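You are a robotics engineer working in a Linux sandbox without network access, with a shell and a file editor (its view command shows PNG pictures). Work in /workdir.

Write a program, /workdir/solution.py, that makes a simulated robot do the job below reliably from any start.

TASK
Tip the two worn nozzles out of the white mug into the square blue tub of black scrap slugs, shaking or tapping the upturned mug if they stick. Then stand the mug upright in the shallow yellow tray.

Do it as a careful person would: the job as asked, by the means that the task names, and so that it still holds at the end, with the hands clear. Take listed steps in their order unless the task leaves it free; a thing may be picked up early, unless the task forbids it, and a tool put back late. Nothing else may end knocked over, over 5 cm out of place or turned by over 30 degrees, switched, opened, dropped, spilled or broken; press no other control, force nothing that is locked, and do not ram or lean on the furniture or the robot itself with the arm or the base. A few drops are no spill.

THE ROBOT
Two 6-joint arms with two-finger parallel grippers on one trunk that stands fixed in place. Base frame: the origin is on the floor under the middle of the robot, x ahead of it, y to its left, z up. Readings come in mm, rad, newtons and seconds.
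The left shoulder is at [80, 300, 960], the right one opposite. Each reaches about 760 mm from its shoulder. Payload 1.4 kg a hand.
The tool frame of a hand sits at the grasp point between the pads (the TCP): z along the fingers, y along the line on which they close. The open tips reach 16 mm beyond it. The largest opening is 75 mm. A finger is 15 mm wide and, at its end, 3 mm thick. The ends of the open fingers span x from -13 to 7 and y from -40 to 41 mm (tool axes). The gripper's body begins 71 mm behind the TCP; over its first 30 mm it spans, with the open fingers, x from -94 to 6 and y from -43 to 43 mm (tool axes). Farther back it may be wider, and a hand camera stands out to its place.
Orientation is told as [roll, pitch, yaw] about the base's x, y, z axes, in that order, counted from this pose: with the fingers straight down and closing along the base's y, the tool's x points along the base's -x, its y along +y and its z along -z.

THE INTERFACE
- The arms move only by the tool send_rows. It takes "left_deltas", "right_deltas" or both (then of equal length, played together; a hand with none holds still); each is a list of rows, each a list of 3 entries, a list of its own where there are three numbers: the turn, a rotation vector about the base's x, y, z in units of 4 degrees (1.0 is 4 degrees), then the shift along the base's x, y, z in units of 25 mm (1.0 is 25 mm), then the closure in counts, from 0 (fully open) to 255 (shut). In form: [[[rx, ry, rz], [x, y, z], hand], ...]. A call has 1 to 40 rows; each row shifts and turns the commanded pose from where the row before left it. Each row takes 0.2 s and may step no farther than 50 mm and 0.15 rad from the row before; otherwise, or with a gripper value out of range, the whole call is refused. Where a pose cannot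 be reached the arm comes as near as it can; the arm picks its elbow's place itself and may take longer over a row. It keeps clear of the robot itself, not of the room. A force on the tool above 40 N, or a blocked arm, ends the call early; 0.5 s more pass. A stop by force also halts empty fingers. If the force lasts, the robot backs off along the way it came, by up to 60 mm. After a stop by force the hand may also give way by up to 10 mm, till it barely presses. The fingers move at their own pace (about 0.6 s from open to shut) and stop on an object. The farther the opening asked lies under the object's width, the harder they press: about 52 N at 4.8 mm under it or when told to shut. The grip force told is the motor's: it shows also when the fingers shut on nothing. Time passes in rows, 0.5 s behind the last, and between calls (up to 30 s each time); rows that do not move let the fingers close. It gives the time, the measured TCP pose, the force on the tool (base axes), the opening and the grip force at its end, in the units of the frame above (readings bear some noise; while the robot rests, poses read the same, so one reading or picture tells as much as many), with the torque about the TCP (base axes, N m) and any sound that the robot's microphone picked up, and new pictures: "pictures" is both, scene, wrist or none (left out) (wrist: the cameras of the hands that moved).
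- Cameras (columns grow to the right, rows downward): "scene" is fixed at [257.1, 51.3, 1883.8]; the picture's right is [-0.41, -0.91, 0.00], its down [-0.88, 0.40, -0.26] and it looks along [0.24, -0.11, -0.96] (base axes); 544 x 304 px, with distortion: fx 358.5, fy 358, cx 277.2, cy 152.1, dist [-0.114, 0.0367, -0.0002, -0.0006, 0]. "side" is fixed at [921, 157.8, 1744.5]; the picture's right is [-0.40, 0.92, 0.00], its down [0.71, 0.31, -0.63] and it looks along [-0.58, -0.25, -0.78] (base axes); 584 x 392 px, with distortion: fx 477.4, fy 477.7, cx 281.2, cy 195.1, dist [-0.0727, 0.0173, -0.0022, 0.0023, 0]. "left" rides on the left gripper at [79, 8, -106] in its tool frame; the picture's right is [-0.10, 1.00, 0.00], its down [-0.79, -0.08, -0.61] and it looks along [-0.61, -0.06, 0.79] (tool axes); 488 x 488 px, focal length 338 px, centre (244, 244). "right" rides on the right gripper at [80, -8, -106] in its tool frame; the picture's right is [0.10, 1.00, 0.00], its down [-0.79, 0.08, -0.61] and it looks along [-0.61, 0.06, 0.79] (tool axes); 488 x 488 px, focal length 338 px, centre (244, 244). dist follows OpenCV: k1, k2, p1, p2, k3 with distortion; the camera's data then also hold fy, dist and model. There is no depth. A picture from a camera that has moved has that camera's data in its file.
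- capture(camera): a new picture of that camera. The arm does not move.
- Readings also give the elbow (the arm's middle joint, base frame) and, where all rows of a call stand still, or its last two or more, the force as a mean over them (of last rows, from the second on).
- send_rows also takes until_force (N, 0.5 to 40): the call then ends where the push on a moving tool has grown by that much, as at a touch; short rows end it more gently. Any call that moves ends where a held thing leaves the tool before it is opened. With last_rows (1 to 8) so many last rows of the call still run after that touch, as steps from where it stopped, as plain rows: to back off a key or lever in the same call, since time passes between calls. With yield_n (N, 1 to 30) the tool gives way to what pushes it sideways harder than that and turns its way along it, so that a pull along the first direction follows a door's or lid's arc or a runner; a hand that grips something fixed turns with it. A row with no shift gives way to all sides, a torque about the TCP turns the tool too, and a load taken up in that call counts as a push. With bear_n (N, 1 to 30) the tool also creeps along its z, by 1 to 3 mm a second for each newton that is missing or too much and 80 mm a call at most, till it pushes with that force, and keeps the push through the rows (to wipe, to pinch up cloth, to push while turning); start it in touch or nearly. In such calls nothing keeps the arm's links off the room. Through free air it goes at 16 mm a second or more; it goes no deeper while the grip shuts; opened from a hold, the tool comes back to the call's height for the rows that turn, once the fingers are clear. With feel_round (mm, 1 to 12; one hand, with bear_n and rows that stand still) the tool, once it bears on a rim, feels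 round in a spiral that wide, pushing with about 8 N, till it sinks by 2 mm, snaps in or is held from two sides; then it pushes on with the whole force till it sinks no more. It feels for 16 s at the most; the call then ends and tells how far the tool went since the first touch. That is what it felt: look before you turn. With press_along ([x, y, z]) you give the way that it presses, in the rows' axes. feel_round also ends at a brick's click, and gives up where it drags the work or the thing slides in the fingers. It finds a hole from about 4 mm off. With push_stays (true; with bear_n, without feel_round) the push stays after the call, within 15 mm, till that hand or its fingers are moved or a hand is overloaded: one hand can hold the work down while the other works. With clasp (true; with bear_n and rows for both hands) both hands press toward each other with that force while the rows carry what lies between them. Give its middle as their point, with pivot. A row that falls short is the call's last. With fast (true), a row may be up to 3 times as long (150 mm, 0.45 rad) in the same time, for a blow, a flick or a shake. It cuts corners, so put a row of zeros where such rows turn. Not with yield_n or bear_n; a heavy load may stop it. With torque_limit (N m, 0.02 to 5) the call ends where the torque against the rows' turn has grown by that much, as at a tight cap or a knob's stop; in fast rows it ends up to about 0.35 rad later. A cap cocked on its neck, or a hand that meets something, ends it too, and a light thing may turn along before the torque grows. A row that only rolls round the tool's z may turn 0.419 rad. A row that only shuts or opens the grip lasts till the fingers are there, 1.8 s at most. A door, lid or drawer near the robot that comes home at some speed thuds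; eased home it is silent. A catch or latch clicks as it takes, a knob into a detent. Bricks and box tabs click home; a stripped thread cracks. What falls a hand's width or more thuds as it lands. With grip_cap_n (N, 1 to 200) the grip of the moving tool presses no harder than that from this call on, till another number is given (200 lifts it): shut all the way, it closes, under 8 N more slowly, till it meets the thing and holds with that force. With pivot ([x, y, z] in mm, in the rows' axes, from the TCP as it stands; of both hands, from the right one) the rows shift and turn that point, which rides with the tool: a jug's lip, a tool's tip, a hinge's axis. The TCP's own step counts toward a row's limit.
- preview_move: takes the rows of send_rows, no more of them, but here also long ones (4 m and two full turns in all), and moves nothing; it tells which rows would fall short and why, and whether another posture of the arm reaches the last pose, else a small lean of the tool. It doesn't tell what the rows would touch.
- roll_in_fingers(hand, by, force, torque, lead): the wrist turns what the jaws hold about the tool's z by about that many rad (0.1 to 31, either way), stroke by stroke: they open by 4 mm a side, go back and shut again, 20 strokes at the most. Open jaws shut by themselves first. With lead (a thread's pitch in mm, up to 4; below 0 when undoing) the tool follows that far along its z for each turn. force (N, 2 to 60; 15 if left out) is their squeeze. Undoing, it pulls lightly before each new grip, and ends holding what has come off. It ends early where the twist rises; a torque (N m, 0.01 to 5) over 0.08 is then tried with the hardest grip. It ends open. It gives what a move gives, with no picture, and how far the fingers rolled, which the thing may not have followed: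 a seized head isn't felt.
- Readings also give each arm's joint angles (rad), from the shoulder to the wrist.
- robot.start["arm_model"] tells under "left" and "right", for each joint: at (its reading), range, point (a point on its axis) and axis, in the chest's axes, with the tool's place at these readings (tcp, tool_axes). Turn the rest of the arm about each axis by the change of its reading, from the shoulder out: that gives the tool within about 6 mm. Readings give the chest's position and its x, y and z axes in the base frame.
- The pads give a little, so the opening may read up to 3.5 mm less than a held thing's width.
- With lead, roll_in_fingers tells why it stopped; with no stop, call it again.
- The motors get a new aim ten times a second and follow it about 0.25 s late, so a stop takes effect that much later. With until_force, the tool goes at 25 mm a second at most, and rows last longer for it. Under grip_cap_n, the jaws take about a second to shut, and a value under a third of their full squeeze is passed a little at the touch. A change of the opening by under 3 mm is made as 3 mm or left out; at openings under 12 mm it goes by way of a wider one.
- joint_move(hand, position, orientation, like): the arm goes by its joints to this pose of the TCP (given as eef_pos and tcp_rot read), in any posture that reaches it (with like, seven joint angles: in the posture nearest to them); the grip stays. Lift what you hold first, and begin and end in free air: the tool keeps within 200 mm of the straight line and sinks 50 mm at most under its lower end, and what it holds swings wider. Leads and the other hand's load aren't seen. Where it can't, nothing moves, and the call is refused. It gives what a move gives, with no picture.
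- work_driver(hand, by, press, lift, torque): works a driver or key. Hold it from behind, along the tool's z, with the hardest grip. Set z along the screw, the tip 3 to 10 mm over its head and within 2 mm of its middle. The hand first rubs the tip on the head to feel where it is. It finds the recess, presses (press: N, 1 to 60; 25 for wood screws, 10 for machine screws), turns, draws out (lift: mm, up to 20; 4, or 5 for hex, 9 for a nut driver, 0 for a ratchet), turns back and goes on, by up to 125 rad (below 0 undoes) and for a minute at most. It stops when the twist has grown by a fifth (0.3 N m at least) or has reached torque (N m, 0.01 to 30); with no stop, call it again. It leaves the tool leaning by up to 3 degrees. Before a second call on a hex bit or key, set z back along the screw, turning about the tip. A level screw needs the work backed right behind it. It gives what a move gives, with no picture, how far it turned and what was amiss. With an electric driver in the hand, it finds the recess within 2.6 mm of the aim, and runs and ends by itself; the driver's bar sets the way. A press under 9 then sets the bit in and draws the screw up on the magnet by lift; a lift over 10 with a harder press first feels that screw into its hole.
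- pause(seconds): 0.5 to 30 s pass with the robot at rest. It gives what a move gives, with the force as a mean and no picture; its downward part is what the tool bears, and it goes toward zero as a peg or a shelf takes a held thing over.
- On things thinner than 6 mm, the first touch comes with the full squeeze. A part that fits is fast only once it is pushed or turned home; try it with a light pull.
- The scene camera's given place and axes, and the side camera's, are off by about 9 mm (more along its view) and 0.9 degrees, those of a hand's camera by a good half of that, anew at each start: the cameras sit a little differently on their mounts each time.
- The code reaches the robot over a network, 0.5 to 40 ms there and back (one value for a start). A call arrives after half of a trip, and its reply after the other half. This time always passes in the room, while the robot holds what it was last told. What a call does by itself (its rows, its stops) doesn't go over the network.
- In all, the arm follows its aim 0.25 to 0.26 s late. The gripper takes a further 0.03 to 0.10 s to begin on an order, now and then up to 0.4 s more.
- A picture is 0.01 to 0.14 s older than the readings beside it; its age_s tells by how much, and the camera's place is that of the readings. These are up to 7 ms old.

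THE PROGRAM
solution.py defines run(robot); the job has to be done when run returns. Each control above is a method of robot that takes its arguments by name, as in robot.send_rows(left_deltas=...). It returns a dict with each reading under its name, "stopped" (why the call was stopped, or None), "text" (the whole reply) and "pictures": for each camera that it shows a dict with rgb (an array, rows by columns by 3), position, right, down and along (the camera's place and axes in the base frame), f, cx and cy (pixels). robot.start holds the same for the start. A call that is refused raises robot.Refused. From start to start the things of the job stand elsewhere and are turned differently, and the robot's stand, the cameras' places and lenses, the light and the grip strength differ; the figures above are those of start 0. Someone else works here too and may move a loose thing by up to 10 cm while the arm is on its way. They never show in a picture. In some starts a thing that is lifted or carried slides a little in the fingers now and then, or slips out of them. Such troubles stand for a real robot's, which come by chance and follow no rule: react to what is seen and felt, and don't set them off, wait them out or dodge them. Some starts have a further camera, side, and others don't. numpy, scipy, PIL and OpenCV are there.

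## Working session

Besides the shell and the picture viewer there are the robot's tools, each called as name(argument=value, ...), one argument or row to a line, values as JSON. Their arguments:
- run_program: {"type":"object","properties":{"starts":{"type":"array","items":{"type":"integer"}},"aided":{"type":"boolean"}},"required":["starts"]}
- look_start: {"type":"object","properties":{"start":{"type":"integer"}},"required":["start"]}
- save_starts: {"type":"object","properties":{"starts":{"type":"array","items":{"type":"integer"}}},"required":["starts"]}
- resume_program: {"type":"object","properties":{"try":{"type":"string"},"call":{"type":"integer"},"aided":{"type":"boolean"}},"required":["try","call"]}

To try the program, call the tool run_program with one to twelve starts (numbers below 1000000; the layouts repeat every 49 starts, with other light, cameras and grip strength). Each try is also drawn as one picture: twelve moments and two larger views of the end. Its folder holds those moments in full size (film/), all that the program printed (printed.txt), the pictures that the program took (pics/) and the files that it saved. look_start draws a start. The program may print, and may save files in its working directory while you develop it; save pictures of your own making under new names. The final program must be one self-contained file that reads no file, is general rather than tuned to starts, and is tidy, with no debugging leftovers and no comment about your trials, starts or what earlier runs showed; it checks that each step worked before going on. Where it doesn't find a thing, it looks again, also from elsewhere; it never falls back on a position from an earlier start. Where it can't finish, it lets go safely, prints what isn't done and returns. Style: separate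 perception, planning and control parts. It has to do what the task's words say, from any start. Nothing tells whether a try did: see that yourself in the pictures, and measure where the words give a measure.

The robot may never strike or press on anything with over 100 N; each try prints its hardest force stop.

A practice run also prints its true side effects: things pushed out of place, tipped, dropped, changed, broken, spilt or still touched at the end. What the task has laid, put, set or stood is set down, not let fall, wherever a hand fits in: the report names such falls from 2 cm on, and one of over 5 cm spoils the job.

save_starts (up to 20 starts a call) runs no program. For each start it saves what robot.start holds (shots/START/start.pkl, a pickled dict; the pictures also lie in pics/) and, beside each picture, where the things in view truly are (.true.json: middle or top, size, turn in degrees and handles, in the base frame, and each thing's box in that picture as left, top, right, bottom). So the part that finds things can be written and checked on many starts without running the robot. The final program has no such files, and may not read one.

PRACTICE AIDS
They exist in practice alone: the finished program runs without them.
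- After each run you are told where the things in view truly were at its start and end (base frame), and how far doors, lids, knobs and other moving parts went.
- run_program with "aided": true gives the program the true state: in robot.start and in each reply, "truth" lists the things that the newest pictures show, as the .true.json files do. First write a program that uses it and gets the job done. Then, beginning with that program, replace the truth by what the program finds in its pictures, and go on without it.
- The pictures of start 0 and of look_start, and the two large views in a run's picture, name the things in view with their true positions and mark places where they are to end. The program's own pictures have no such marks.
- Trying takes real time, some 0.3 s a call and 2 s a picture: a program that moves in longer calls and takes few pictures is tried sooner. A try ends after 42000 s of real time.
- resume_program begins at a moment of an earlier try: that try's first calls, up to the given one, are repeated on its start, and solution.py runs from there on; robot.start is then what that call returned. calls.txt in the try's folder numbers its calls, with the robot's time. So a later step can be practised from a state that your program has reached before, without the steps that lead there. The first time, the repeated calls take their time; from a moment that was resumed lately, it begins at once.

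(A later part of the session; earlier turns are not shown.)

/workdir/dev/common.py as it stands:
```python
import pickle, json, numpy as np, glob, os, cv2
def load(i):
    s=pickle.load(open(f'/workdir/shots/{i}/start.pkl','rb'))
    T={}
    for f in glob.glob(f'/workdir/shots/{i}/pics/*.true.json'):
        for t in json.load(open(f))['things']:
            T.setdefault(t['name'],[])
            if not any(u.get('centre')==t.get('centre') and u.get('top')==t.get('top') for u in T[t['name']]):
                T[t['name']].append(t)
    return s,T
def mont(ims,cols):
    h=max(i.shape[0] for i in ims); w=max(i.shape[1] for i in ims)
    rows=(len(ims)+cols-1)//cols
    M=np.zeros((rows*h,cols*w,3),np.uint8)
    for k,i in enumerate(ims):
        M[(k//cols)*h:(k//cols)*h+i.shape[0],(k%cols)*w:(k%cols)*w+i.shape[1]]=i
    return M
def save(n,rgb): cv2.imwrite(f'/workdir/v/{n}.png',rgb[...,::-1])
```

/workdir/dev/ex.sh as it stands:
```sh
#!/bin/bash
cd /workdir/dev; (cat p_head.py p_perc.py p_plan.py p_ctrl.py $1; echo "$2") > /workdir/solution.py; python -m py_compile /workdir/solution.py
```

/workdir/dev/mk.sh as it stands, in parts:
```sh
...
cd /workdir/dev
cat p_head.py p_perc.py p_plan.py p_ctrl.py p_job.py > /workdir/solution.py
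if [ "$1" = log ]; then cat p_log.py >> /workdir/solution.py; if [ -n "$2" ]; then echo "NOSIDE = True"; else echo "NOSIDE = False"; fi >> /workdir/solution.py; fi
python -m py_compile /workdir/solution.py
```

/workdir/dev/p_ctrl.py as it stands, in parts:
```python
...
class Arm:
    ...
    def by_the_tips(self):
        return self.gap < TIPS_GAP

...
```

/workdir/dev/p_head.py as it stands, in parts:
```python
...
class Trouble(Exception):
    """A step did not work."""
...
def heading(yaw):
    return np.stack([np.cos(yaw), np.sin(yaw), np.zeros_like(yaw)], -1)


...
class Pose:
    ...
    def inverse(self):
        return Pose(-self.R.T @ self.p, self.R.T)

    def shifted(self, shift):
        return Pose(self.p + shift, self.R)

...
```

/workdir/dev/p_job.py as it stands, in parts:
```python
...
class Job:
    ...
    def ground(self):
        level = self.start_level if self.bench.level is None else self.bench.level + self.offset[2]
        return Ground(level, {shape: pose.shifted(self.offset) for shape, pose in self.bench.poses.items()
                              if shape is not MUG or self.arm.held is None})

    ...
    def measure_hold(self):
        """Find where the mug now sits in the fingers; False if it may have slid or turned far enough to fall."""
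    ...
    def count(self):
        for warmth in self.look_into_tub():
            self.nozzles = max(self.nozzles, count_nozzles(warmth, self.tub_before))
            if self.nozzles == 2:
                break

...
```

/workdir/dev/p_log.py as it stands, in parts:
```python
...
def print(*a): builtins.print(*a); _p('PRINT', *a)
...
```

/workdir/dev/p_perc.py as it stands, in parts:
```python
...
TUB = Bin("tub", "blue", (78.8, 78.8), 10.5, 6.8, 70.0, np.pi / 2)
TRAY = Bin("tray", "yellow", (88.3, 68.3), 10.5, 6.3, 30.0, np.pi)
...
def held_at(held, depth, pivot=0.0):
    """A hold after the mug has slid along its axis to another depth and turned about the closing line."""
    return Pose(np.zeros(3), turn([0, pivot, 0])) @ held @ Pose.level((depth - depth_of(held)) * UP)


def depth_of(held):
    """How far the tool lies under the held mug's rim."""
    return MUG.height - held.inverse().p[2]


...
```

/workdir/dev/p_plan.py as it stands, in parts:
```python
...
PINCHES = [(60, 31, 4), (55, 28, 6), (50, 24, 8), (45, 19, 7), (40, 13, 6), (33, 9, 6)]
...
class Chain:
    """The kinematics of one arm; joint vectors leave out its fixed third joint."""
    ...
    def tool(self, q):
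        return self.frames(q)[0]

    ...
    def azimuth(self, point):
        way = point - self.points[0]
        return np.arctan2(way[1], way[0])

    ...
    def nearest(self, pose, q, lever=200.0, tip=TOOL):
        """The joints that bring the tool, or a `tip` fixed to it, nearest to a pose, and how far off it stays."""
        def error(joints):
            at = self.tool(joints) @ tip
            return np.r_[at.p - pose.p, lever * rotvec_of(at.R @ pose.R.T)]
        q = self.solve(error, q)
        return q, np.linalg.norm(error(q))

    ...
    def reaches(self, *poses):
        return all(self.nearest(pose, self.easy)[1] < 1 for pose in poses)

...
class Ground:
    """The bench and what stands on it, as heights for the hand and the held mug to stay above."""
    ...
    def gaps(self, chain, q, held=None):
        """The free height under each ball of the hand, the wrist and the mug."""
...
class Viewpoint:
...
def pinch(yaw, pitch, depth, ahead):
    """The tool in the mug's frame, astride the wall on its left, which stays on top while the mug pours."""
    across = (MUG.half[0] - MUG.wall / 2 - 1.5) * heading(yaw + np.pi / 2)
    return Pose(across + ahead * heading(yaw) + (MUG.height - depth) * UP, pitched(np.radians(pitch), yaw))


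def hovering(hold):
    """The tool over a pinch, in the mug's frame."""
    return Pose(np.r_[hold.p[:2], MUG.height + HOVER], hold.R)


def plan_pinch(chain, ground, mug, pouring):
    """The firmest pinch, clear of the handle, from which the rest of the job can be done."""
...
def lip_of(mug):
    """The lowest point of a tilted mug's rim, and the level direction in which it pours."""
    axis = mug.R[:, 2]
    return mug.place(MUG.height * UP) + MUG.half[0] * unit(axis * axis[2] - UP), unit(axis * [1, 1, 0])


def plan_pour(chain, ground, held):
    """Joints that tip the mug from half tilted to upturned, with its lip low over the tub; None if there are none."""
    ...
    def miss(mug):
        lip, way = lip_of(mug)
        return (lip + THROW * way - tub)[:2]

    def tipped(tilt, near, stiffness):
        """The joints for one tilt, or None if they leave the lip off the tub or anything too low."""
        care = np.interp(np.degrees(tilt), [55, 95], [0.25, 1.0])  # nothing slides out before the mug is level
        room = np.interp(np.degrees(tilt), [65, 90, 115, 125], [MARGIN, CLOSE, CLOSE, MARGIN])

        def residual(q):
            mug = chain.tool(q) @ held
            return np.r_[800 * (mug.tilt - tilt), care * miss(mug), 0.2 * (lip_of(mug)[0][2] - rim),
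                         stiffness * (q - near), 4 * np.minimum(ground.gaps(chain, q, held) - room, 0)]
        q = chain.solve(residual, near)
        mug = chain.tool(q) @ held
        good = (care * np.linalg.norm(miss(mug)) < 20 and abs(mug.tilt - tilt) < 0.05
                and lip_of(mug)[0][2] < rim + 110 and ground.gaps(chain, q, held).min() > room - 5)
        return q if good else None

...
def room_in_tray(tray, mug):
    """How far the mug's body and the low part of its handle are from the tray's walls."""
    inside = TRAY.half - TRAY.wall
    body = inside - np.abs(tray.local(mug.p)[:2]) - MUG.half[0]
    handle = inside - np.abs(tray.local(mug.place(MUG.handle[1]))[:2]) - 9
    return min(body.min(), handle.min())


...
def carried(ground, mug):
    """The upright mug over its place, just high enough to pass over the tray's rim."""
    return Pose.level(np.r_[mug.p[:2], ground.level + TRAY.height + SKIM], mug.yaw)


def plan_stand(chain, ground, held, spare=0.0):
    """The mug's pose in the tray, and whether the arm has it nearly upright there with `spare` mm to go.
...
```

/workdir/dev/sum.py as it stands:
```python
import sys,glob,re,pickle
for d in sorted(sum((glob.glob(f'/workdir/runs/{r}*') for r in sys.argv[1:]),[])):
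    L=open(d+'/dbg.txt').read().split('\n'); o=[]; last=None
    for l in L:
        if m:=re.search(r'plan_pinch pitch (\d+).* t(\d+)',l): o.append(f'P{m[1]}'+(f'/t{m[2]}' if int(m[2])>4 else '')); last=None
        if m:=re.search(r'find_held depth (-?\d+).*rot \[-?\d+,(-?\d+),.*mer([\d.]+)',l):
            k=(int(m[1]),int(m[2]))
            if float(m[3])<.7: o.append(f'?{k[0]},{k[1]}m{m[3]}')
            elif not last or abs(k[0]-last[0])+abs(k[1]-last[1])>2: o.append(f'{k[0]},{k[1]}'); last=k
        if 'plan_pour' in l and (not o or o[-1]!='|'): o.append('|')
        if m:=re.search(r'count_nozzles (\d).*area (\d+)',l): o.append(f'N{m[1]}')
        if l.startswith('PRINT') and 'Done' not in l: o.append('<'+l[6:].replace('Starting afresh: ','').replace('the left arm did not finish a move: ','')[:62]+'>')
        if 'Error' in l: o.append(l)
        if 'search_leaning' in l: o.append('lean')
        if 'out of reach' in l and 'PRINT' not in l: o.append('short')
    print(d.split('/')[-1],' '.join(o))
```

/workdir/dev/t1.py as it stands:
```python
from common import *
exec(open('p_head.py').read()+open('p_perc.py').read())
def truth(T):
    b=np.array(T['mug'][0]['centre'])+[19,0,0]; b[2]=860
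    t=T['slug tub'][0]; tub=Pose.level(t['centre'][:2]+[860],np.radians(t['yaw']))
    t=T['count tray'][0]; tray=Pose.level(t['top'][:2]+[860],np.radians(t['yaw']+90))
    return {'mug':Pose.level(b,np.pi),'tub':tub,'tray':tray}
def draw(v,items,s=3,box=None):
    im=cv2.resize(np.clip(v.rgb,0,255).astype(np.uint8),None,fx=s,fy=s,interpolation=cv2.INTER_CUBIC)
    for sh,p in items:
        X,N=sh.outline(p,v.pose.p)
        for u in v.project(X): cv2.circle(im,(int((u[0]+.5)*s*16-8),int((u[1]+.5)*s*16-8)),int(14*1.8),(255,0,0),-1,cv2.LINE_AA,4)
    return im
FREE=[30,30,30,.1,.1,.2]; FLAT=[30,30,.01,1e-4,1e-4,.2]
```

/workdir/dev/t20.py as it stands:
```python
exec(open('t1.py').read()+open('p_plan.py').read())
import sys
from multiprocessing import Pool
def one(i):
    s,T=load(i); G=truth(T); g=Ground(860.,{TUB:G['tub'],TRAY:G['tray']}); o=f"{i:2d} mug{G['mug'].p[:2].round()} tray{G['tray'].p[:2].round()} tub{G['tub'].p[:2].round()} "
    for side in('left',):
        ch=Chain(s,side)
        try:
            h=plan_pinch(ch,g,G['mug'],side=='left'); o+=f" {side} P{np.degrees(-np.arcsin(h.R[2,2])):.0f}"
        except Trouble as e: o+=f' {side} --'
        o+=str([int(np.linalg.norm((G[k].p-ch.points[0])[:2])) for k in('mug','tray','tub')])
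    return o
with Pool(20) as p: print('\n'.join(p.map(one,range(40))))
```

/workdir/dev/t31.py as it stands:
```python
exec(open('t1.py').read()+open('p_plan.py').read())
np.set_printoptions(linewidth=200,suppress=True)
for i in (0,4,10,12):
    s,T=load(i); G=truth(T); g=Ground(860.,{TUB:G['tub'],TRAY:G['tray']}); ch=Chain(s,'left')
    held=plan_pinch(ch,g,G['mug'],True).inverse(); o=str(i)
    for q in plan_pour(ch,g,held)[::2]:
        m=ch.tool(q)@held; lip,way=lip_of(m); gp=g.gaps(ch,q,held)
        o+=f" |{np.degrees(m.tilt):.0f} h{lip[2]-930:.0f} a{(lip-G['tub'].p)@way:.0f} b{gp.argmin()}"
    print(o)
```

run_program(
  starts=[108,110,106,111,105,72,102,103],
  aided=true,
)

```text
start 108: the program ran to its end; ended at 107 s after 65 calls; force stops 0; side effects: none; picture: runs/028_start108/film.png
truly, at the start (base frame, mm): mug middle [452.0, 340.0, 907.0], turned 180.0 degrees; slug tub middle [486.0, 24.0, 895.0], turned -36.0 degrees; flush nozzle middle [485.0, 340.0, 877.0], turned -90.0 degrees; flush nozzle middle [455.0, 340.0, 877.0], turned -90.0 degrees; count tray top [470.0, 205.0, 864.0], turned -90.0 degrees; shop rag middle [600.0, -360.0, 687.0], its own corners [[513.0, -281.0, 686.0], [512.0, -441.0, 686.0], [689.0, -449.0, 686.0], [688.0, -272.0, 686.0]], 99% lying open; cross slug middle [472.0, -19.0, 871.0], turned -123.0 degrees; round slug middle [509.0, -13.0, 871.0], turned -101.0 degrees; spline slug middle [448.0, 6.0, 885.0], turned 24.0 degrees; square slug middle [483.0, 17.0, 871.0], turned 127.0 degrees; hexagon slug middle [443.0, 39.0, 871.0], turned 138.0 degrees; oval slug middle [519.0, 21.0, 871.0], turned -130.0 degrees; round slug middle [476.0, 52.0, 871.0], turned 69.0 degrees; star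 slug middle [509.0, 57.0, 871.0], turned 141.0 degrees; wire cutter three length handwheel middle [277.0, 90.0, 787.0], turned to 0.0 degrees (shut 0.0, open 360.0); wire cutter three wire speed switch middle [503.0, 793.0, 599.0], turned to 60.0 degrees (shut 0.0, open 60.0)
truly, at the end (base frame, mm): mug middle [443.0, 216.0, 911.0], turned 149.0 degrees; slug tub middle [486.0, 24.0, 895.0], turned -36.0 degrees; flush nozzle middle [449.0, 66.0, 881.0], turned 48.0 degrees; flush nozzle middle [467.0, 31.0, 881.0], turned 46.0 degrees; counting tray middle [470.0, 205.0, 875.0], turned -90.0 degrees; wire cutter three length handwheel middle [277.0, 90.0, 787.0], turned to 0.0 degrees (shut 0.0, open 360.0)
truly, parts that move: wire cutter three length handwheel turns from 0 (shut) to 360 (open) degrees: 0 at the start, 0 to 0 on the way, 0 at the end; wire cutter three wire speed switch turns from 0 (shut) to 60 (open) degrees: 60 at the start, 60 to 60 on the way, 60 at the end; wire cutter three toggle clamp turns from 0 (shut) to 72 (open) degrees: -0 at the start, -0 to -0 on the way, -0 at the end; wire cutter three clamp arm turns from 0 (shut) to 72 (open) degrees: 1 at the start, 1 to 1 on the way, 1 at the end
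Done: both nozzles are in the tub and the mug stands in the tray.

start 110: the program ran to its end; ended at 109 s after 66 calls; force stops 0; side effects: none; picture: runs/028_start110/film.png
truly, at the start (base frame, mm): mug middle [502.0, 269.0, 907.0], turned 180.0 degrees; slug tub middle [467.0, -128.0, 895.0], turned -118.0 degrees; flush nozzle middle [535.0, 269.0, 877.0], turned -90.0 degrees; flush nozzle middle [505.0, 269.0, 877.0], turned -90.0 degrees; count tray top [520.0, 134.0, 864.0], turned -90.0 degrees; round slug middle [434.0, -156.0, 871.0], turned 177.0 degrees; oval slug middle [469.0, -161.0, 871.0], turned 149.0 degrees; cross slug middle [423.0, -121.0, 871.0], turned 155.0 degrees; square slug middle [460.0, -126.0, 871.0], turned 45.0 degrees; star slug middle [503.0, -146.0, 871.0], turned 59.0 degrees; round slug middle [494.0, -114.0, 871.0], turned -13.0 degrees; spline slug middle [444.0, -92.0, 885.0], turned -57.0 degrees; hexagon slug middle [476.0, -83.0, 871.0], turned 56.0 degrees; counting tray middle [520.0, 134.0, 875.0], turned -90.0 degrees; wire cutter three length handwheel middle [327.0, 40.0, 787.0], turned to -0.0 degrees (shut 0.0, open 360.0); shop rag middle [650.0, -410.0, 687.0], its own corners [[563.0, -331.0, 686.0], [562.0, -491.0, 686.0], [739.0, -499.0, 686.0], [738.0, -322.0, 686.0]], 99% lying open
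truly, at the end (base frame, mm): mug middle [503.0, 145.0, 911.0], turned 158.0 degrees; slug tub middle [467.0, -128.0, 895.0], turned -118.0 degrees; flush nozzle middle [404.0, -159.0, 873.0], turned 83.0 degrees; round slug middle [434.0, -156.0, 871.0], turned 177.0 degrees; oval slug middle [469.0, -161.0, 871.0], turned 149.0 degrees; cross slug middle [423.0, -121.0, 871.0], turned 155.0 degrees; square slug middle [460.0, -126.0, 871.0], turned 45.0 degrees; star slug middle [503.0, -146.0, 871.0], turned 59.0 degrees; spline slug middle [444.0, -92.0, 885.0], turned -57.0 degrees; round slug middle [494.0, -114.0, 871.0], turned -13.0 degrees; counting tray middle [520.0, 134.0, 875.0], turned -90.0 degrees; hexagon slug middle [476.0, -83.0, 871.0], turned 56.0 degrees
truly, parts that move: wire cutter three length handwheel turns from 0 (shut) to 360 (open) degrees: -0 at the start, -0 to -0 on the way, 0 at the end; wire cutter three toggle clamp turns from 0 (shut) to 72 (open) degrees: -0 at the start, -0 to -0 on the way, -0 at the end; wire cutter three clamp arm turns from 0 (shut) to 72 (open) degrees: 1 at the start, 1 to 1 on the way, 1 at the end; wire cutter three clamp pad slides from 0 (shut) to 2 (open) mm: -0 at the start, -0 to -0 on the way, -0 at the end
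Done: both nozzles are in the tub and the mug stands in the tray.

start 106: the program ran to its end; ended at 111 s after 65 calls; force stops 0; side effects: none; picture: runs/028_start106/film.png
truly, at the start (base frame, mm): mug middle [552.0, 254.0, 907.0], turned 180.0 degrees; slug tub middle [495.0, -110.0, 895.0], turned 176.0 degrees; flush nozzle middle [585.0, 254.0, 877.0], turned -90.0 degrees; flush nozzle middle [555.0, 254.0, 877.0], turned -90.0 degrees; count tray top [500.0, 91.0, 864.0], turned 102.0 degrees; star slug middle [494.0, -150.0, 871.0], turned -7.0 degrees; oval slug middle [465.0, -125.0, 871.0], turned 83.0 degrees; round slug middle [519.0, -128.0, 871.0], turned -79.0 degrees; round slug middle [456.0, -91.0, 871.0], turned 111.0 degrees; square slug middle [494.0, -103.0, 871.0], turned -21.0 degrees; wire cutter three length handwheel middle [377.0, 90.0, 787.0], turned to 0.0 degrees (shut 0.0, open 360.0); counting tray middle [500.0, 91.0, 875.0], turned 102.0 degrees; hexagon slug middle [540.0, -100.0, 871.0], turned -10.0 degrees; cross slug middle [484.0, -67.0, 871.0], turned 89.0 degrees; spline slug middle [518.0, -74.0, 885.0], turned -123.0 degrees; clover slug middle [518.0, -73.0, 871.0], turned -117.0 degrees
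truly, at the end (base frame, mm): mug middle [471.0, 105.0, 911.0], turned 160.0 degrees; slug tub middle [495.0, -110.0, 895.0], turned 176.0 degrees; flush nozzle middle [437.0, -59.0, 873.0], turned 1.0 degrees; flush nozzle middle [462.0, -44.0, 873.0], turned 12.0 degrees; count tray top [500.0, 91.0, 864.0], turned 103.0 degrees; star slug middle [494.0, -150.0, 871.0], turned -7.0 degrees; oval slug middle [465.0, -125.0, 871.0], turned 83.0 degrees; round slug middle [519.0, -128.0, 871.0], turned -79.0 degrees; round slug middle [456.0, -91.0, 871.0], turned 111.0 degrees; square slug middle [494.0, -103.0, 871.0], turned -21.0 degrees
truly, parts that move: wire cutter three length handwheel turns from 0 (shut) to 360 (open) degrees: 0 at the start, 0 to 0 on the way, 0 at the end; wire cutter three toggle clamp turns from 0 (shut) to 72 (open) degrees: -0 at the start, -0 to -0 on the way, -0 at the end; wire cutter three clamp arm turns from 0 (shut) to 72 (open) degrees: 1 at the start, 1 to 1 on the way, 1 at the end; wire cutter three clamp pad slides from 0 (shut) to 2 (open) mm: -0 at the start, -0 to -0 on the way, -0 at the end
Done: both nozzles are in the tub and the mug stands in the tray.

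start 111: the program ran to its end; ended at 109 s after 66 calls; force stops 0; side effects: none; picture: runs/028_start111/film.png
truly, at the start (base frame, mm): mug middle [502.0, 277.0, 907.0], turned 180.0 degrees; slug tub middle [489.0, -44.0, 895.0], turned -3.0 degrees; flush nozzle middle [505.0, 277.0, 877.0], turned -90.0 degrees; count tray top [543.0, 144.0, 864.0], turned -96.0 degrees; spline slug middle [467.0, -80.0, 885.0], turned 58.0 degrees; cross slug middle [501.0, -87.0, 871.0], turned -90.0 degrees; hexagon slug middle [445.0, -55.0, 871.0], turned 172.0 degrees; square slug middle [490.0, -51.0, 871.0], turned 160.0 degrees; round slug middle [529.0, -62.0, 871.0], turned -68.0 degrees; wire cutter three length handwheel middle [327.0, 40.0, 787.0], turned to 0.0 degrees (shut 0.0, open 360.0); round slug middle [465.0, -26.0, 871.0], turned 102.0 degrees; counting tray middle [543.0, 144.0, 875.0], turned -96.0 degrees; oval slug middle [518.0, -28.0, 871.0], turned -96.0 degrees; shop rag middle [650.0, -410.0, 687.0], its own corners [[563.0, -331.0, 686.0], [562.0, -491.0, 686.0], [739.0, -499.0, 686.0], [738.0, -322.0, 686.0]], 99% lying open
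truly, at the end (base frame, mm): mug middle [530.0, 159.0, 911.0], turned 165.0 degrees; slug tub middle [489.0, -44.0, 895.0], turned -3.0 degrees; flush nozzle middle [467.0, -53.0, 878.0], turned -25.0 degrees; count tray top [543.0, 144.0, 864.0], turned -96.0 degrees; spline slug middle [467.0, -80.0, 885.0], turned 58.0 degrees; cross slug middle [501.0, -87.0, 871.0], turned -90.0 degrees
truly, parts that move: wire cutter three length handwheel turns from 0 (shut) to 360 (open) degrees: 0 at the start, 0 to 0 on the way, 0 at the end; wire cutter three toggle clamp turns from 0 (shut) to 72 (open) degrees: -0 at the start, -0 to -0 on the way, -0 at the end; wire cutter three clamp arm turns from 0 (shut) to 72 (open) degrees: 1 at the start, 1 to 1 on the way, 1 at the end; wire cutter three clamp pad slides from 0 (shut) to 2 (open) mm: -0 at the start, -0 to -0 on the way, -0 at the end
Done: both nozzles are in the tub and the mug stands in the tray.

start 105: the program ran to its end; ended at 109 s after 65 calls; force stops 0; side effects: none; picture: runs/028_start105/film.png
truly, at the start (base frame, mm): mug middle [499.0, 160.0, 907.0], turned 180.0 degrees; slug tub middle [492.0, -135.0, 895.0], turned 175.0 degrees; flush nozzle middle [532.0, 160.0, 877.0], turned -90.0 degrees; flush nozzle middle [502.0, 160.0, 877.0], turned -90.0 degrees; count tray top [517.0, 25.0, 864.0], turned -90.0 degrees; star slug middle [490.0, -175.0, 871.0], turned -8.0 degrees; oval slug middle [462.0, -150.0, 871.0], turned 82.0 degrees; round slug middle [516.0, -154.0, 871.0], turned -80.0 degrees; round slug middle [453.0, -116.0, 871.0], turned 110.0 degrees; square slug middle [491.0, -128.0, 871.0], turned -22.0 degrees; hexagon slug middle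 [537.0, -126.0, 871.0], turned -10.0 degrees; cross slug middle [481.0, -92.0, 871.0], turned 88.0 degrees; spline slug middle [515.0, -100.0, 885.0], turned -124.0 degrees; wire cutter three length handwheel middle [377.0, 40.0, 787.0], turned to 0.0 degrees (shut 0.0, open 360.0); counting tray middle [517.0, 25.0, 875.0], turned -90.0 degrees; shop rag middle [700.0, -410.0, 687.0], its own corners [[613.0, -331.0, 686.0], [612.0, -491.0, 686.0], [789.0, -499.0, 686.0], [788.0, -322.0, 686.0]], 99% lying open
truly, at the end (base frame, mm): mug middle [491.0, 35.0, 911.0], turned 158.0 degrees; slug tub middle [492.0, -135.0, 895.0], turned 175.0 degrees; flush nozzle middle [553.0, -78.0, 873.0], turned 33.0 degrees; flush nozzle middle [439.0, -71.0, 873.0], turned 134.0 degrees; count tray top [517.0, 25.0, 864.0], turned -90.0 degrees; star slug middle [490.0, -175.0, 871.0], turned -8.0 degrees; oval slug middle [462.0, -150.0, 871.0], turned 82.0 degrees; round slug middle [516.0, -154.0, 871.0], turned -80.0 degrees; round slug middle [453.0, -116.0, 871.0], turned 110.0 degrees; square slug middle [491.0, -127.0, 871.0], turned -22.0 degrees; cross slug middle [481.0, -92.0, 871.0], turned 88.0 degrees; hexagon slug middle [537.0, -126.0, 871.0], turned -10.0 degrees; spline slug middle [515.0, -100.0, 885.0], turned -124.0 degrees
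truly, parts that move: wire cutter three length handwheel turns from 0 (shut) to 360 (open) degrees: 0 at the start, 0 to 0 on the way, 0 at the end; wire cutter three toggle clamp turns from 0 (shut) to 72 (open) degrees: -0 at the start, -0 to -0 on the way, -0 at the end; wire cutter three clamp arm turns from 0 (shut) to 72 (open) degrees: 1 at the start, 1 to 1 on the way, 1 at the end; wire cutter three clamp pad slides from 0 (shut) to 2 (open) mm: -0 at the start, -0 to -0 on the way, -0 at the end
Done: both nozzles are in the tub and the mug stands in the tray.

start 72: the program ran to its end; ended at 108 s after 66 calls; force stops 0; side effects: none; picture: runs/028_start72/film.png
truly, at the start (base frame, mm): mug middle [441.0, 160.0, 907.0], turned 180.0 degrees; slug tub middle [547.0, -189.0, 895.0], turned 7.0 degrees; flush nozzle middle [474.0, 160.0, 877.0], turned -90.0 degrees; flush nozzle middle [444.0, 160.0, 877.0], turned -90.0 degrees; count tray top [439.0, 32.0, 864.0], turned -88.0 degrees; hexagon slug middle [505.0, -207.0, 871.0], turned -179.0 degrees; spline slug middle [531.0, -228.0, 885.0], turned 67.0 degrees; round slug middle [520.0, -175.0, 871.0], turned 112.0 degrees; square slug middle [550.0, -196.0, 871.0], turned 170.0 degrees; cross slug middle [566.0, -229.0, 871.0], turned -80.0 degrees; counting tray middle [439.0, 32.0, 875.0], turned -88.0 degrees; star slug middle [541.0, -149.0, 871.0], turned -176.0 degrees; wire cutter three length handwheel middle [327.0, 40.0, 787.0], turned to -0.0 degrees (shut 0.0, open 360.0); oval slug middle [573.0, -168.0, 871.0], turned -87.0 degrees; round slug middle [589.0, -200.0, 871.0], turned -58.0 degrees; shop rag middle [650.0, -410.0, 687.0], its own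 corners [[563.0, -331.0, 686.0], [562.0, -491.0, 686.0], [739.0, -499.0, 686.0], [738.0, -322.0, 686.0]], 99% lying open
truly, at the end (base frame, mm): mug middle [414.0, 39.0, 911.0], turned 170.0 degrees; slug tub middle [547.0, -189.0, 895.0], turned 7.0 degrees; flush nozzle middle [483.0, -137.0, 873.0], turned 53.0 degrees; flush nozzle middle [491.0, -183.0, 873.0], turned -11.0 degrees; count tray top [439.0, 32.0, 864.0], turned -88.0 degrees; spline slug middle [531.0, -228.0, 885.0], turned 67.0 degrees; hexagon slug middle [505.0, -207.0, 871.0], turned -179.0 degrees; cross slug middle [566.0, -229.0, 871.0], turned -80.0 degrees; round slug middle [520.0, -175.0, 871.0], turned 112.0 degrees; square slug middle [550.0, -196.0, 871.0], turned 170.0 degrees; round slug middle [589.0, -200.0, 871.0], turned -58.0 degrees; star slug middle [541.0, -149.0, 871.0], turned -176.0 degrees; oval slug middle [573.0, -168.0, 871.0], turned -87.0 degrees
truly, parts that move: wire cutter three length handwheel turns from 0 (shut) to 360 (open) degrees: -0 at the start, -0 to -0 on the way, 0 at the end; wire cutter three toggle clamp turns from 0 (shut) to 72 (open) degrees: -0 at the start, -0 to -0 on the way, -0 at the end; wire cutter three clamp arm turns from 0 (shut) to 72 (open) degrees: 1 at the start, 1 to 1 on the way, 1 at the end; wire cutter three clamp pad slides from 0 (shut) to 2 (open) mm: -0 at the start, -0 to -0 on the way, -0 at the end
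Done: both nozzles are in the tub and the mug stands in the tray.

start 102: the program ran to its end; ended at 107 s after 66 calls; force stops 0; side effects: none; picture: runs/028_start102/film.png
truly, at the start (base frame, mm): mug middle [452.0, 344.0, 907.0], turned 180.0 degrees; slug tub middle [453.0, -59.0, 895.0], turned 148.0 degrees; flush nozzle middle [485.0, 344.0, 877.0], turned -90.0 degrees; flush nozzle middle [455.0, 344.0, 877.0], turned -90.0 degrees; count tray top [470.0, 209.0, 864.0], turned -90.0 degrees; star slug middle [433.0, -94.0, 871.0], turned -35.0 degrees; round slug middle [466.0, -87.0, 871.0], turned -107.0 degrees; oval slug middle [420.0, -59.0, 871.0], turned 55.0 degrees; hexagon slug middle [497.0, -71.0, 871.0], turned -37.0 degrees; square slug middle [455.0, -52.0, 871.0], turned -49.0 degrees; spline slug middle [490.0, -38.0, 885.0], turned -151.0 degrees; round slug middle [427.0, -24.0, 871.0], turned 83.0 degrees; shop rag middle [600.0, -360.0, 687.0], its own corners [[513.0, -281.0, 686.0], [512.0, -441.0, 686.0], [689.0, -449.0, 686.0], [688.0, -272.0, 686.0]], 99% lying open; cross slug middle [463.0, -16.0, 871.0], turned 61.0 degrees; wire cutter three length handwheel middle [277.0, 90.0, 787.0], turned to 0.0 degrees (shut 0.0, open 360.0); wire cutter three wire speed switch middle [503.0, 793.0, 599.0], turned to 60.0 degrees (shut 0.0, open 60.0)
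truly, at the end (base frame, mm): mug middle [453.0, 219.0, 911.0], turned 162.0 degrees; slug tub middle [453.0, -59.0, 895.0], turned 148.0 degrees; flush nozzle middle [435.0, 26.0, 873.0], turned 39.0 degrees; flush nozzle middle [446.0, -123.0, 874.0], turned -78.0 degrees; count tray top [470.0, 209.0, 864.0], turned -90.0 degrees; counting tray middle [470.0, 209.0, 875.0], turned -90.0 degrees; star slug middle [433.0, -94.0, 871.0], turned -35.0 degrees; round slug middle [466.0, -87.0, 871.0], turned -107.0 degrees; wire cutter three length handwheel middle [277.0, 90.0, 787.0], turned to 0.0 degrees (shut 0.0, open 360.0)
truly, parts that move: wire cutter three length handwheel turns from 0 (shut) to 360 (open) degrees: 0 at the start, 0 to 0 on the way, 0 at the end; wire cutter three wire speed switch turns from 0 (shut) to 60 (open) degrees: 60 at the start, 60 to 60 on the way, 60 at the end; wire cutter three toggle clamp turns from 0 (shut) to 72 (open) degrees: -0 at the start, -0 to -0 on the way, -0 at the end; wire cutter three clamp arm turns from 0 (shut) to 72 (open) degrees: 1 at the start, 1 to 1 on the way, 1 at the end; wire cutter three clamp pad slides from 0 (shut) to 2 (open) mm: -0 at the start, -0 to -0 on the way, -0 at the end
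Done: both nozzles are in the tub and the mug stands in the tray.

start 103: the program ran to its end; ended at 110 s after 66 calls; force stops 0; side effects: none; picture: runs/028_start103/film.png
truly, at the start (base frame, mm): mug middle [552.0, 220.0, 907.0], turned 180.0 degrees; slug tub middle [528.0, -109.0, 895.0], turned 86.0 degrees; flush nozzle middle [585.0, 220.0, 877.0], turned -90.0 degrees; flush nozzle middle [555.0, 220.0, 877.0], turned -90.0 degrees; count tray top [570.0, 85.0, 864.0], turned -90.0 degrees; round slug middle [510.0, -133.0, 871.0], turned -169.0 degrees; hexagon slug middle [538.0, -154.0, 871.0], turned -100.0 degrees; star slug middle [488.0, -108.0, 871.0], turned -97.0 degrees; spline slug middle [564.0, -132.0, 885.0], turned 147.0 degrees; square slug middle [535.0, -108.0, 871.0], turned -111.0 degrees; oval slug middle [513.0, -79.0, 871.0], turned -7.0 degrees; cross slug middle [571.0, -98.0, 871.0], turned -1.0 degrees; round slug middle [547.0, -70.0, 871.0], turned 21.0 degrees; counting tray middle [570.0, 85.0, 875.0], turned -90.0 degrees; wire cutter three length handwheel middle [377.0, 40.0, 787.0], turned to 0.0 degrees (shut 0.0, open 360.0); shop rag middle [700.0, -410.0, 687.0], its own corners [[613.0, -331.0, 686.0], [612.0, -491.0, 686.0], [789.0, -499.0, 686.0], [788.0, -322.0, 686.0]], 99% lying open
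truly, at the end (base frame, mm): mug middle [555.0, 94.0, 911.0], turned 165.0 degrees; slug tub middle [528.0, -109.0, 895.0], turned 86.0 degrees; flush nozzle middle [477.0, -53.0, 873.0], turned -149.0 degrees; flush nozzle middle [474.0, -133.0, 873.0], turned 16.0 degrees; count tray top [570.0, 85.0, 864.0], turned -90.0 degrees; round slug middle [510.0, -133.0, 871.0], turned -169.0 degrees; hexagon slug middle [538.0, -154.0, 871.0], turned -100.0 degrees; star slug middle [488.0, -108.0, 871.0], turned -97.0 degrees; spline slug middle [564.0, -132.0, 885.0], turned 147.0 degrees; clover slug middle [565.0, -132.0, 871.0], turned 153.0 degrees; square slug middle [535.0, -108.0, 871.0], turned -111.0 degrees
truly, parts that move: wire cutter three length handwheel turns from 0 (shut) to 360 (open) degrees: 0 at the start, 0 to 0 on the way, 0 at the end; wire cutter three toggle clamp turns from 0 (shut) to 72 (open) degrees: -0 at the start, -0 to -0 on the way, -0 at the end; wire cutter three clamp arm turns from 0 (shut) to 72 (open) degrees: 1 at the start, 1 to 1 on the way, 1 at the end; wire cutter three clamp pad slides from 0 (shut) to 2 (open) mm: -0 at the start, -0 to -0 on the way, -0 at the end
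Done: both nozzles are in the tub and the mug stands in the tray.
```

```bash
cd /workdir/dev; python sum.py 028; OMP_NUM_THREADS=1 python t25.py 028; for d in ../runs/028*; do echo $(basename $d) $(grep "POUR err" $d/dbg.txt | sed 's/.*POUR err//; s/tub.*//; s/tilt//'); done
```

```text
028_start102 P60 32,-2 | 29,-3 N2
028_start103 P55 29,0 | N2
028_start105 P60 33,-1 | N2
028_start106 P60 30,-1 | N2
028_start108 lean P60 32,-2 | N2
028_start110 P60 31,0 29,-4 | 25,-6 | 20,-8 16,-6 N2
028_start111 P60 30,0 | N2
028_start72 P60 30,0 | 24,-7 | 15,-5 5,-6 N2
028_102 |t100 h 26 al-37 dir133 |t110 h 47 al-37 dir131 last120 noz (76,-42) (-44,47) err(15,7,1)
028_103 |t100 h 25 al-36 dir139 |t110 h 38 al-37 dir136 last135 noz (76,-5) (22,55) err(10,-2,-4)
028_105 |t100 h 25 al-36 dir128 |t110 h 43 al-37 dir126 last125 noz (10,-83) (83,5) err(11,8,-7)
028_106 |t100 h 26 al-36 dir124 |t110 h 43 al-37 dir122 last125 noz (74,23) (73,-7) err(11,0,6)
028_108 |t100 h 27 al-37 dir138 |t110 h 48 al-38 dir135 last115 noz (56,-4) (18,8) err(17,14,-9)
028_110 |t100 h 26 al-37 dir129 |t110 h 47 al-37 dir127 last120 noz (13,69) (-25,-64) err(14,1,-10)
028_111 |t100 h 26 al-37 dir137 |t110 h 42 al-37 dir135 last125 noz (84,-4) (9,22) err(6,-2,-6)
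028_72 |t100 h 25 al-36 dir131 |t110 h 46 al-37 dir129 last125 noz (81,17) (40,40) err(10,5,-17)
028_start102 [-14,7,-0] 57 56 gap 48 [-15,7,1] 87 86 gap 36 [-16,7,3] 117 116 gap 33 [-16,7,2] 119 119 gap 47 [-15,6,-0] 57 57 gap 59
028_start103 [-3,9,-2] 55 55 gap 35 [-6,8,-4] 86 86 gap 37 [-9,5,-4] 116 116 gap 38 [-9,5,-4] 136 136 gap 42 [-5,6,-2] 56 56 gap 57
028_start105 [-11,7,-7] 54 55 gap 31 [-13,4,-7] 86 86 gap 43 [-12,3,-6] 116 116 gap 37 [-12,3,-7] 125 125 gap 42 [-12,6,-7] 54 55 gap 44
028_start106 [-2,9,6] 56 56 gap 52 [-6,9,6] 87 86 gap 45 [-9,8,6] 117 116 gap 38 [-11,7,5] 131 130 gap 41 [-5,6,5] 56 56 gap 52
028_start108 [-21,3,-6] 54 56 gap 45 [-22,2,-9] 84 86 gap 36 [-19,2,-14] 114 115 gap 38 [-19,1,-15] 117 119 gap 60 [-22,1,-5] 54 57 gap 60
028_start110 [-8,6,-8] 55 56 gap 50 [-9,11,-10] 83 85 gap 31 [-9,8,-10] 115 116 gap 36 [-8,8,-9] 118 119 gap 34 [-11,5,-10] 55 57 gap 62
028_start111 [-3,9,-4] 54 55 gap 36 [-3,6,-6] 85 86 gap 40 [-2,5,-7] 116 116 gap 35 [-2,4,-7] 124 125 gap 44 [-5,6,-4] 54 55 gap 46
028_start72 [-11,-5,-12] 58 55 gap 43 [-10,5,-17] 83 86 gap 47 [-9,1,-16] 113 116 gap 37 [-7,0,-16] 123 125 gap 43 [-10,0,-19] 53 56 gap 42
```

```bash
cd /workdir/dev; cat > t32.py <<'EOF'
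exec(open('t1.py').read()+open('p_plan.py').read())
from multiprocessing import Pool
def one(i):
    s,T=load(i); G=truth(T); g=Ground(860.,{TUB:G['tub'],TRAY:G['tray']}); ch=Chain(s,'left'); mug=G['mug']
    o=f"{i} d{[int(np.linalg.norm((G[k].p-ch.points[0])[:2])) for k in('mug','tray','tub')]}"
    straight=ch.azimuth(mug.p+[0,39,0])-mug.yaw
    for st in PINCHES[:4]:
        hold=pinch(straight,*st); held=hold.inverse(); far=(mug@hold).shifted(12*heading(mug.yaw+straight))
        m,ok=plan_stand(ch,g,held,18); t=[]
        for sp in (0,18):
            q=ch.nearest(carried(g,m).shifted(sp*heading(ch.azimuth(m.p))),ch.easy,20,held)[0]; t.append(round(np.degrees((ch.tool(q)@held).tilt)))
        o+=f" |P{st[0]} pick{int(ch.reaches(far,mug@hovering(hold)))} stand{int(ok)}{t} pour{int(plan_pour(ch,g,held) is not None)}"
    return o
with Pool(20) as p: print('\n'.join(p.map(one,[2,6,25,29,30,33,34,38,39])))
EOF
OMP_NUM_THREADS=1 python t32.py
```

```text
2 d[492, 570, 703] |P60 pick1 stand0[2, 5] pour1 |P55 pick1 stand1[1, 4] pour1 |P50 pick1 stand1[0, 1] pour1 |P45 pick1 stand1[0, 0] pour1
6 d[512, 563, 642] |P60 pick1 stand0[4, 7] pour1 |P55 pick1 stand1[0, 3] pour1 |P50 pick1 stand1[0, 0] pour1 |P45 pick1 stand1[0, 0] pour1
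25 d[508, 577, 689] |P60 pick1 stand0[6, 9] pour1 |P55 pick1 stand0[3, 6] pour1 |P50 pick1 stand1[0, 2] pour1 |P45 pick1 stand1[0, 0] pour1
29 d[502, 569, 678] |P60 pick1 stand0[5, 7] pour1 |P55 pick1 stand1[1, 4] pour0 |P50 pick1 stand1[0, 0] pour1 |P45 pick1 stand1[0, 0] pour1
30 d[512, 582, 695] |P60 pick1 stand0[7, 10] pour1 |P55 pick1 stand0[4, 7] pour1 |P50 pick1 stand1[0, 3] pour1 |P45 pick1 stand1[0, 0] pour1
33 d[531, 609, 727] |P60 pick1 stand0[11, 14] pour0 |P55 pick1 stand0[8, 11] pour0 |P50 pick1 stand0[5, 8] pour1 |P45 pick1 stand1[0, 3] pour1
34 d[436, 509, 704] |P60 pick1 stand1[0, 0] pour0 |P55 pick1 stand1[0, 0] pour1 |P50 pick1 stand1[0, 0] pour1 |P45 pick1 stand1[0, 0] pour1
38 d[540, 596, 731] |P60 pick0 stand0[9, 12] pour0 |P55 pick1 stand0[6, 9] pour0 |P50 pick1 stand1[1, 4] pour0 |P45 pick1 stand1[0, 1] pour1
39 d[525, 567, 694] |P60 pick1 stand0[4, 7] pour1 |P55 pick1 stand1[0, 3] pour1 |P50 pick1 stand1[0, 0] pour1 |P45 pick1 stand1[0, 0] pour1
```

```bash
cd /workdir/dev; cat > ed.py <<'EOF'
def sub(f,a,b):
    f={'P':'p_plan.py','C':'p_ctrl.py','J':'p_job.py','V':'p_perc.py','H':'p_head.py','L':'p_log.py'}[f]
    s=open(f).read(); assert s.count(a)==1,(f,a,s.count(a)); open(f,'w').write(s.replace(a,b))
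EOF
python - <<'EOF'
from ed import sub
sub('P',"CLOSE = 26.0 ","CLOSE = 23.0 ")
sub('P',"THROW = 38.0 ","THROW = 45.0 ")
sub('P',"""                room = room_in_tray(tray, mug)
                if room > 12:
                    options.append((min(room, 21) - 0.05 * np.hypot(x, y) - 5 * abs(swing), mug))
    nearest, limit = None, np.inf
    for _, mug in sorted(options, key=lambda option: -option[0]):
        distance = np.linalg.norm((mug.p - chain.points[0])[:2])
        if distance < limit:
""","""                room = room_in_tray(tray, mug)
                options.append((min(room, 21) - 0.05 * np.hypot(x, y) - 5 * abs(swing), room, mug))
    least = min(12, max(room for _, room, _ in options) - 2)
    nearest, limit = None, np.inf
    for _, room, mug in sorted(options, key=lambda option: -option[0]):
        distance = np.linalg.norm((mug.p - chain.points[0])[:2])
        if room > least and distance < limit:
""")
sub('J',"max(depth_of(self.planned_hold) - 17, 0)","max(depth_of(self.planned_hold) - 11, 0)")
sub('J',"""            if not self.measure_hold() and arm.by_the_tips():
                raise Trouble("the mug has slid to the fingertips")
""","""            if not self.measure_hold() and depth_of(arm.held) < depth_of(self.planned_hold) / 2:
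                raise Trouble("the mug has slid too far out of the fingers to be poured")
""")
EOF
OMP_NUM_THREADS=1 python t20.py | awk '{print $1, $(NF-3), $(NF-2)}' | sed 's/\[.*//; s/left //' | tr '\n' ';'
cat > t33.py <<'EOF'
exec(open('t1.py').read()+open('p_plan.py').read())
from multiprocessing import Pool
def one(i):
    s,T=load(i); G=truth(T); g=Ground(860.,{TUB:G['tub'],TRAY:G['tray']}); ch=Chain(s,'left'); o=str(i); rng=np.random.default_rng(i)
    for k in range(4):
        ch.skew[3:]=rng.normal(0,np.radians(2.5),3)*[1,1,.5]
        try: h=plan_pinch(ch,g,G['mug'],True)
        except Trouble: o+=' NONE'; continue
        held=h.inverse(); o+=f" P{np.degrees(-np.arcsin(h.R[2,2])):.0f}"
        for dd,pv in ((0,0),(-8,-6),(-14,-10)):
            hh=held_at(held,depth_of(held)+dd,np.radians(pv)); p=plan_pour(ch,g,hh)
            if p is None: o+='/x'; continue
            lip,way=lip_of(ch.tool(p[9])@hh); o+=f"/{(lip-G['tub'].p)@way:.0f}" if dd==0 else '/.'
    return o
with Pool(20) as p: print('\n'.join(l for l in p.map(one,range(40)) if 'x' in l or 'NONE' in l or 'P4' in l or 'P3' in l))
EOF
echo; OMP_NUM_THREADS=1 python t33.py
```

```text
0 P60;1 P60;2 P55;3 P60;4 P60;5 P60;6 P55;7 P60;8 P60;9 P60;10 P60;11 P60;12 P60;13 P60;14 P60;15 P60;16 P60;17 P60;18 P60;19 P60;20 P60;21 P60;22 P60;23 P55;24 P60;25 P50;26 P60;27 P60;28 P60;29 P50;30 P50;31 P60;32 P60;33 P45;34 P55;35 P60;36 P60;37 P60;38 P45;39 P55;
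0 P60/-42/./x P60/-42/./x P60/-42/./x P60/-42/./x
2 P55/-40/./x P55/-40/./x P55/-40/./x P55/-40/./x
17 P60/-42/./x P60/-42/./x P60/-42/./x P60/-42/./x
23 P60/-41/x/x P55/-42/./x P55/-41/./x P55/-41/./x
24 P60/-41/x/x P60/-41/x/x P60/-41/x/x P60/-41/x/x
25 P50/-42/x/. P50/-42/./. P50/-42/./. P50/-42/./.
28 P60/-42/./x P60/-42/./x P60/-42/./x P60/-42/./x
29 P50/-42/x/. P50/-42/x/. P50/-42/x/. P50/-42/./.
33 P45/-40/./x P45/-40/./x P45/-40/./x P45/-40/./x
34 P55/-41/x/x P55/-40/x/x P55/-40/x/x P55/-40/x/x
36 P60/-42/./x P60/-42/./x P60/-42/./x P60/-42/./x
38 P45/-39/./x P45/-39/./x P45/-39/./x P45/-39/./x
39 P55/-41/./x P55/-42/./x P55/-42/./x P55/-42/./x
```

```bash
cd /workdir/dev; cat > t34.py <<'EOF'
src=open('p_plan.py').read().replace("        return q if good else None","        if not good: WHY.append(f'{np.degrees(tilt):.0f}:m{np.linalg.norm(miss(mug)):.0f},t{np.degrees(mug.tilt):.0f},h{lip_of(mug)[0][2]-rim:.0f},g{ground.gaps(chain,q,held).min()-room:.0f},q{np.degrees(q).round().astype(int).tolist()}'.replace(' ',''))\n        return q if good else None")
exec(open('t1.py').read()+src); WHY=[]
for i,dd,pv in ((24,-8,-6),(25,-8,-6),(34,-8,-6),(0,-14,-10),(38,-14,-10)):
    s,T=load(i); G=truth(T); g=Ground(860.,{TUB:G['tub'],TRAY:G['tray']}); ch=Chain(s,'left')
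    held=plan_pinch(ch,g,G['mug'],True).inverse(); WHY.clear(); p=plan_pour(ch,g,held_at(held,depth_of(held)+dd,np.radians(pv)))
    print(i,p is not None,WHY[0],WHY[-1],[w.split(':')[0] for w in WHY])
print(np.degrees(ch.low).round(),np.degrees(ch.high).round())
EOF
OMP_NUM_THREADS=1 python t34.py
```

```text
24 False 135:m1,t135,h125,g-0,q[48,70,53,-69,62,-113] 65:m51,t65,h76,g-0,q[48,58,36,11,78,-65] ['135', '70', '70', '70', '65']
25 False 135:m1,t135,h114,g-0,q[43,71,51,-65,49,-113] 65:m49,t65,h66,g-1,q[41,62,34,2,80,-59] ['135', '65', '65', '65', '65']
34 False 135:m2,t135,h120,g-0,q[48,77,39,-60,59,-113] 70:m39,t70,h68,g-0,q[49,64,32,1,81,-61] ['135', '70', '70', '70', '70']
0 False 135:m0,t135,h135,g-0,q[42,67,60,-74,68,-113] 65:m61,t65,h46,g-0,q[37,60,36,13,82,-73] ['135', '130', '65', '65', '65']
38 False 135:m5,t135,h122,g-0,q[38,83,27,-52,58,-113] 65:m49,t65,h77,g-0,q[39,66,27,1,86,-51] ['135', '70', '70', '70', '65']
[-143.  -83.   27.  -83.   18. -113.] [168. 113. 170.  83. 162. 113.]
```

```bash
cd /workdir/dev; python - <<'EOF'
from ed import sub
sub('P',"[55, 95], [0.25, 1.0]","[70, 95], [0.22, 1.0]")
EOF
OMP_NUM_THREADS=1 python t20.py | awk '{print $1, $(NF-3), $(NF-2)}' | sed 's/\[.*//; s/left //' | tr '\n' ';'; echo; OMP_NUM_THREADS=1 python t33.py; OMP_NUM_THREADS=1 python t34.py; sed -i 's/for i in (0,4,10,12)/for i in (0,4,33,38)/' t31.py;  OMP_NUM_THREADS=1 python t31.py
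```

```text
0 P55;1 P60;2 P55;3 P60;4 P60;5 P60;6 P55;7 P60;8 P60;9 P60;10 P60;11 P60;12 P60;13 P60;14 P60;15 P60;16 P60;17 P55;18 P60;19 P60;20 P60;21 P60;22 P60;23 P60;24 P60;25 P50;26 P60;27 P60;28 P60;29 P55;30 P50;31 P60;32 P60;33 P45;34 P55;35 P60;36 P60;37 P60;38 P45;39 P55;
0 P55/-42/x/x P55/-42/x/x P55/-42/x/x P55/-42/x/x
2 P55/-40/./x P55/-40/./x P55/-40/./x P55/-40/./x
3 P60/-43/./. P60/-43/./x P60/-43/./x P60/-43/./x
11 P60/-43/./x P60/-43/./. P60/-43/./. P60/-43/./x
15 P60/-43/x/x P60/-43/x/x P60/-43/x/. P60/-43/x/x
16 P60/-43/./. P60/-43/./x P60/-43/./. P60/-43/./.
17 P55/-42/x/. P55/-42/./. P55/-42/./. P55/-42/./.
21 P60/-43/./x P60/-43/./x P60/-43/./. P60/-43/./x
23 P60/-41/x/x P60/-41/x/x P60/-41/x/x P60/-41/x/x
24 P60/-41/x/x P60/-41/x/x P60/-41/x/x P60/-41/x/x
26 P60/-42/./x P60/-42/./. P60/-42/./. P60/-42/./.
28 P60/-42/./x P60/-42/./. P60/-42/./x P60/-42/./.
29 P55/-42/./x P55/-42/./x P55/-42/./x P55/-42/./x
32 P60/-43/./x P60/-43/./x P60/-43/./x P60/-43/./.
33 P45/-40/./. P45/-40/./. P45/-40/./. P45/-40/./.
34 P55/-41/x/x P55/-40/x/x P55/-40/x/x P55/-40/x/x
35 P60/-43/./x P60/-43/./x P60/-43/./x P60/-43/./x
36 P60/-42/x/x P60/-42/x/x P60/-42/x/x P60/-42/x/x
37 P60/-43/./. P60/-43/./. P60/-43/./x P60/-43/./x
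38 P45/-39/./. P45/-39/./. P45/-39/./. P45/-39/./.
39 P55/-41/./x P55/-41/./x P55/-43/./x P55/-43/./x
24 False 135:m1,t135,h125,g-0,q[48,70,53,-69,62,-113] 55:m100,t55,h89,g-0,q[47,49,43,21,76,-59] ['135', '55', '55', '55', '55']
25 True 135:m1,t135,h114,g-0,q[43,71,51,-65,49,-113] 135:m1,t135,h114,g-0,q[43,71,51,-65,49,-113] ['135']
34 False 135:m2,t135,h120,g-0,q[48,77,39,-60,59,-113] 55:m95,t55,h90,g-0,q[47,55,36,17,79,-52] ['135', '55', '55', '55', '55']
0 False 135:m0,t135,h131,g-0,q[40,66,62,-74,61,-113] 55:m114,t55,h45,g-0,q[31,56,42,11,84,-49] ['135', '130', '60', '60', '55']
38 True 135:m5,t135,h122,g-0,q[38,83,27,-52,58,-113] 60:m112,t60,h33,g-0,q[31,67,28,7,85,-56] ['135', '60']
[-143.  -83.   27.  -83.   18. -113.] [168. 113. 170.  83. 162. 113.]
0 |55 h57 a-41 b31 |65 h66 a-14 b43 |75 h43 a-23 b44 |85 h25 a-37 b18 |95 h23 a-41 b18 |105 h22 a-43 b18 |115 h41 a-44 b5 |125 h74 a-45 b12 |135 h106 a-44 b14
4 |55 h46 a-51 b32 |65 h44 a-33 b44 |75 h30 a-34 b18 |85 h25 a-41 b19 |95 h23 a-43 b19 |105 h24 a-44 b5 |115 h46 a-44 b5 |125 h97 a-48 b5
33 |55 h90 a12 b43 |65 h76 a-3 b43 |75 h59 a-20 b44 |85 h39 a-31 b44 |95 h25 a-38 b45 |105 h22 a-42 b18 |115 h42 a-44 b5 |125 h74 a-44 b5 |135 h101 a-39 b14
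38 |55 h90 a8 b31 |65 h76 a-5 b31 |75 h48 a-20 b44 |85 h28 a-31 b44 |95 h23 a-38 b18 |105 h23 a-41 b18 |115 h42 a-43 b5 |125 h74 a-43 b5 |135 h103 a-36 b14
```

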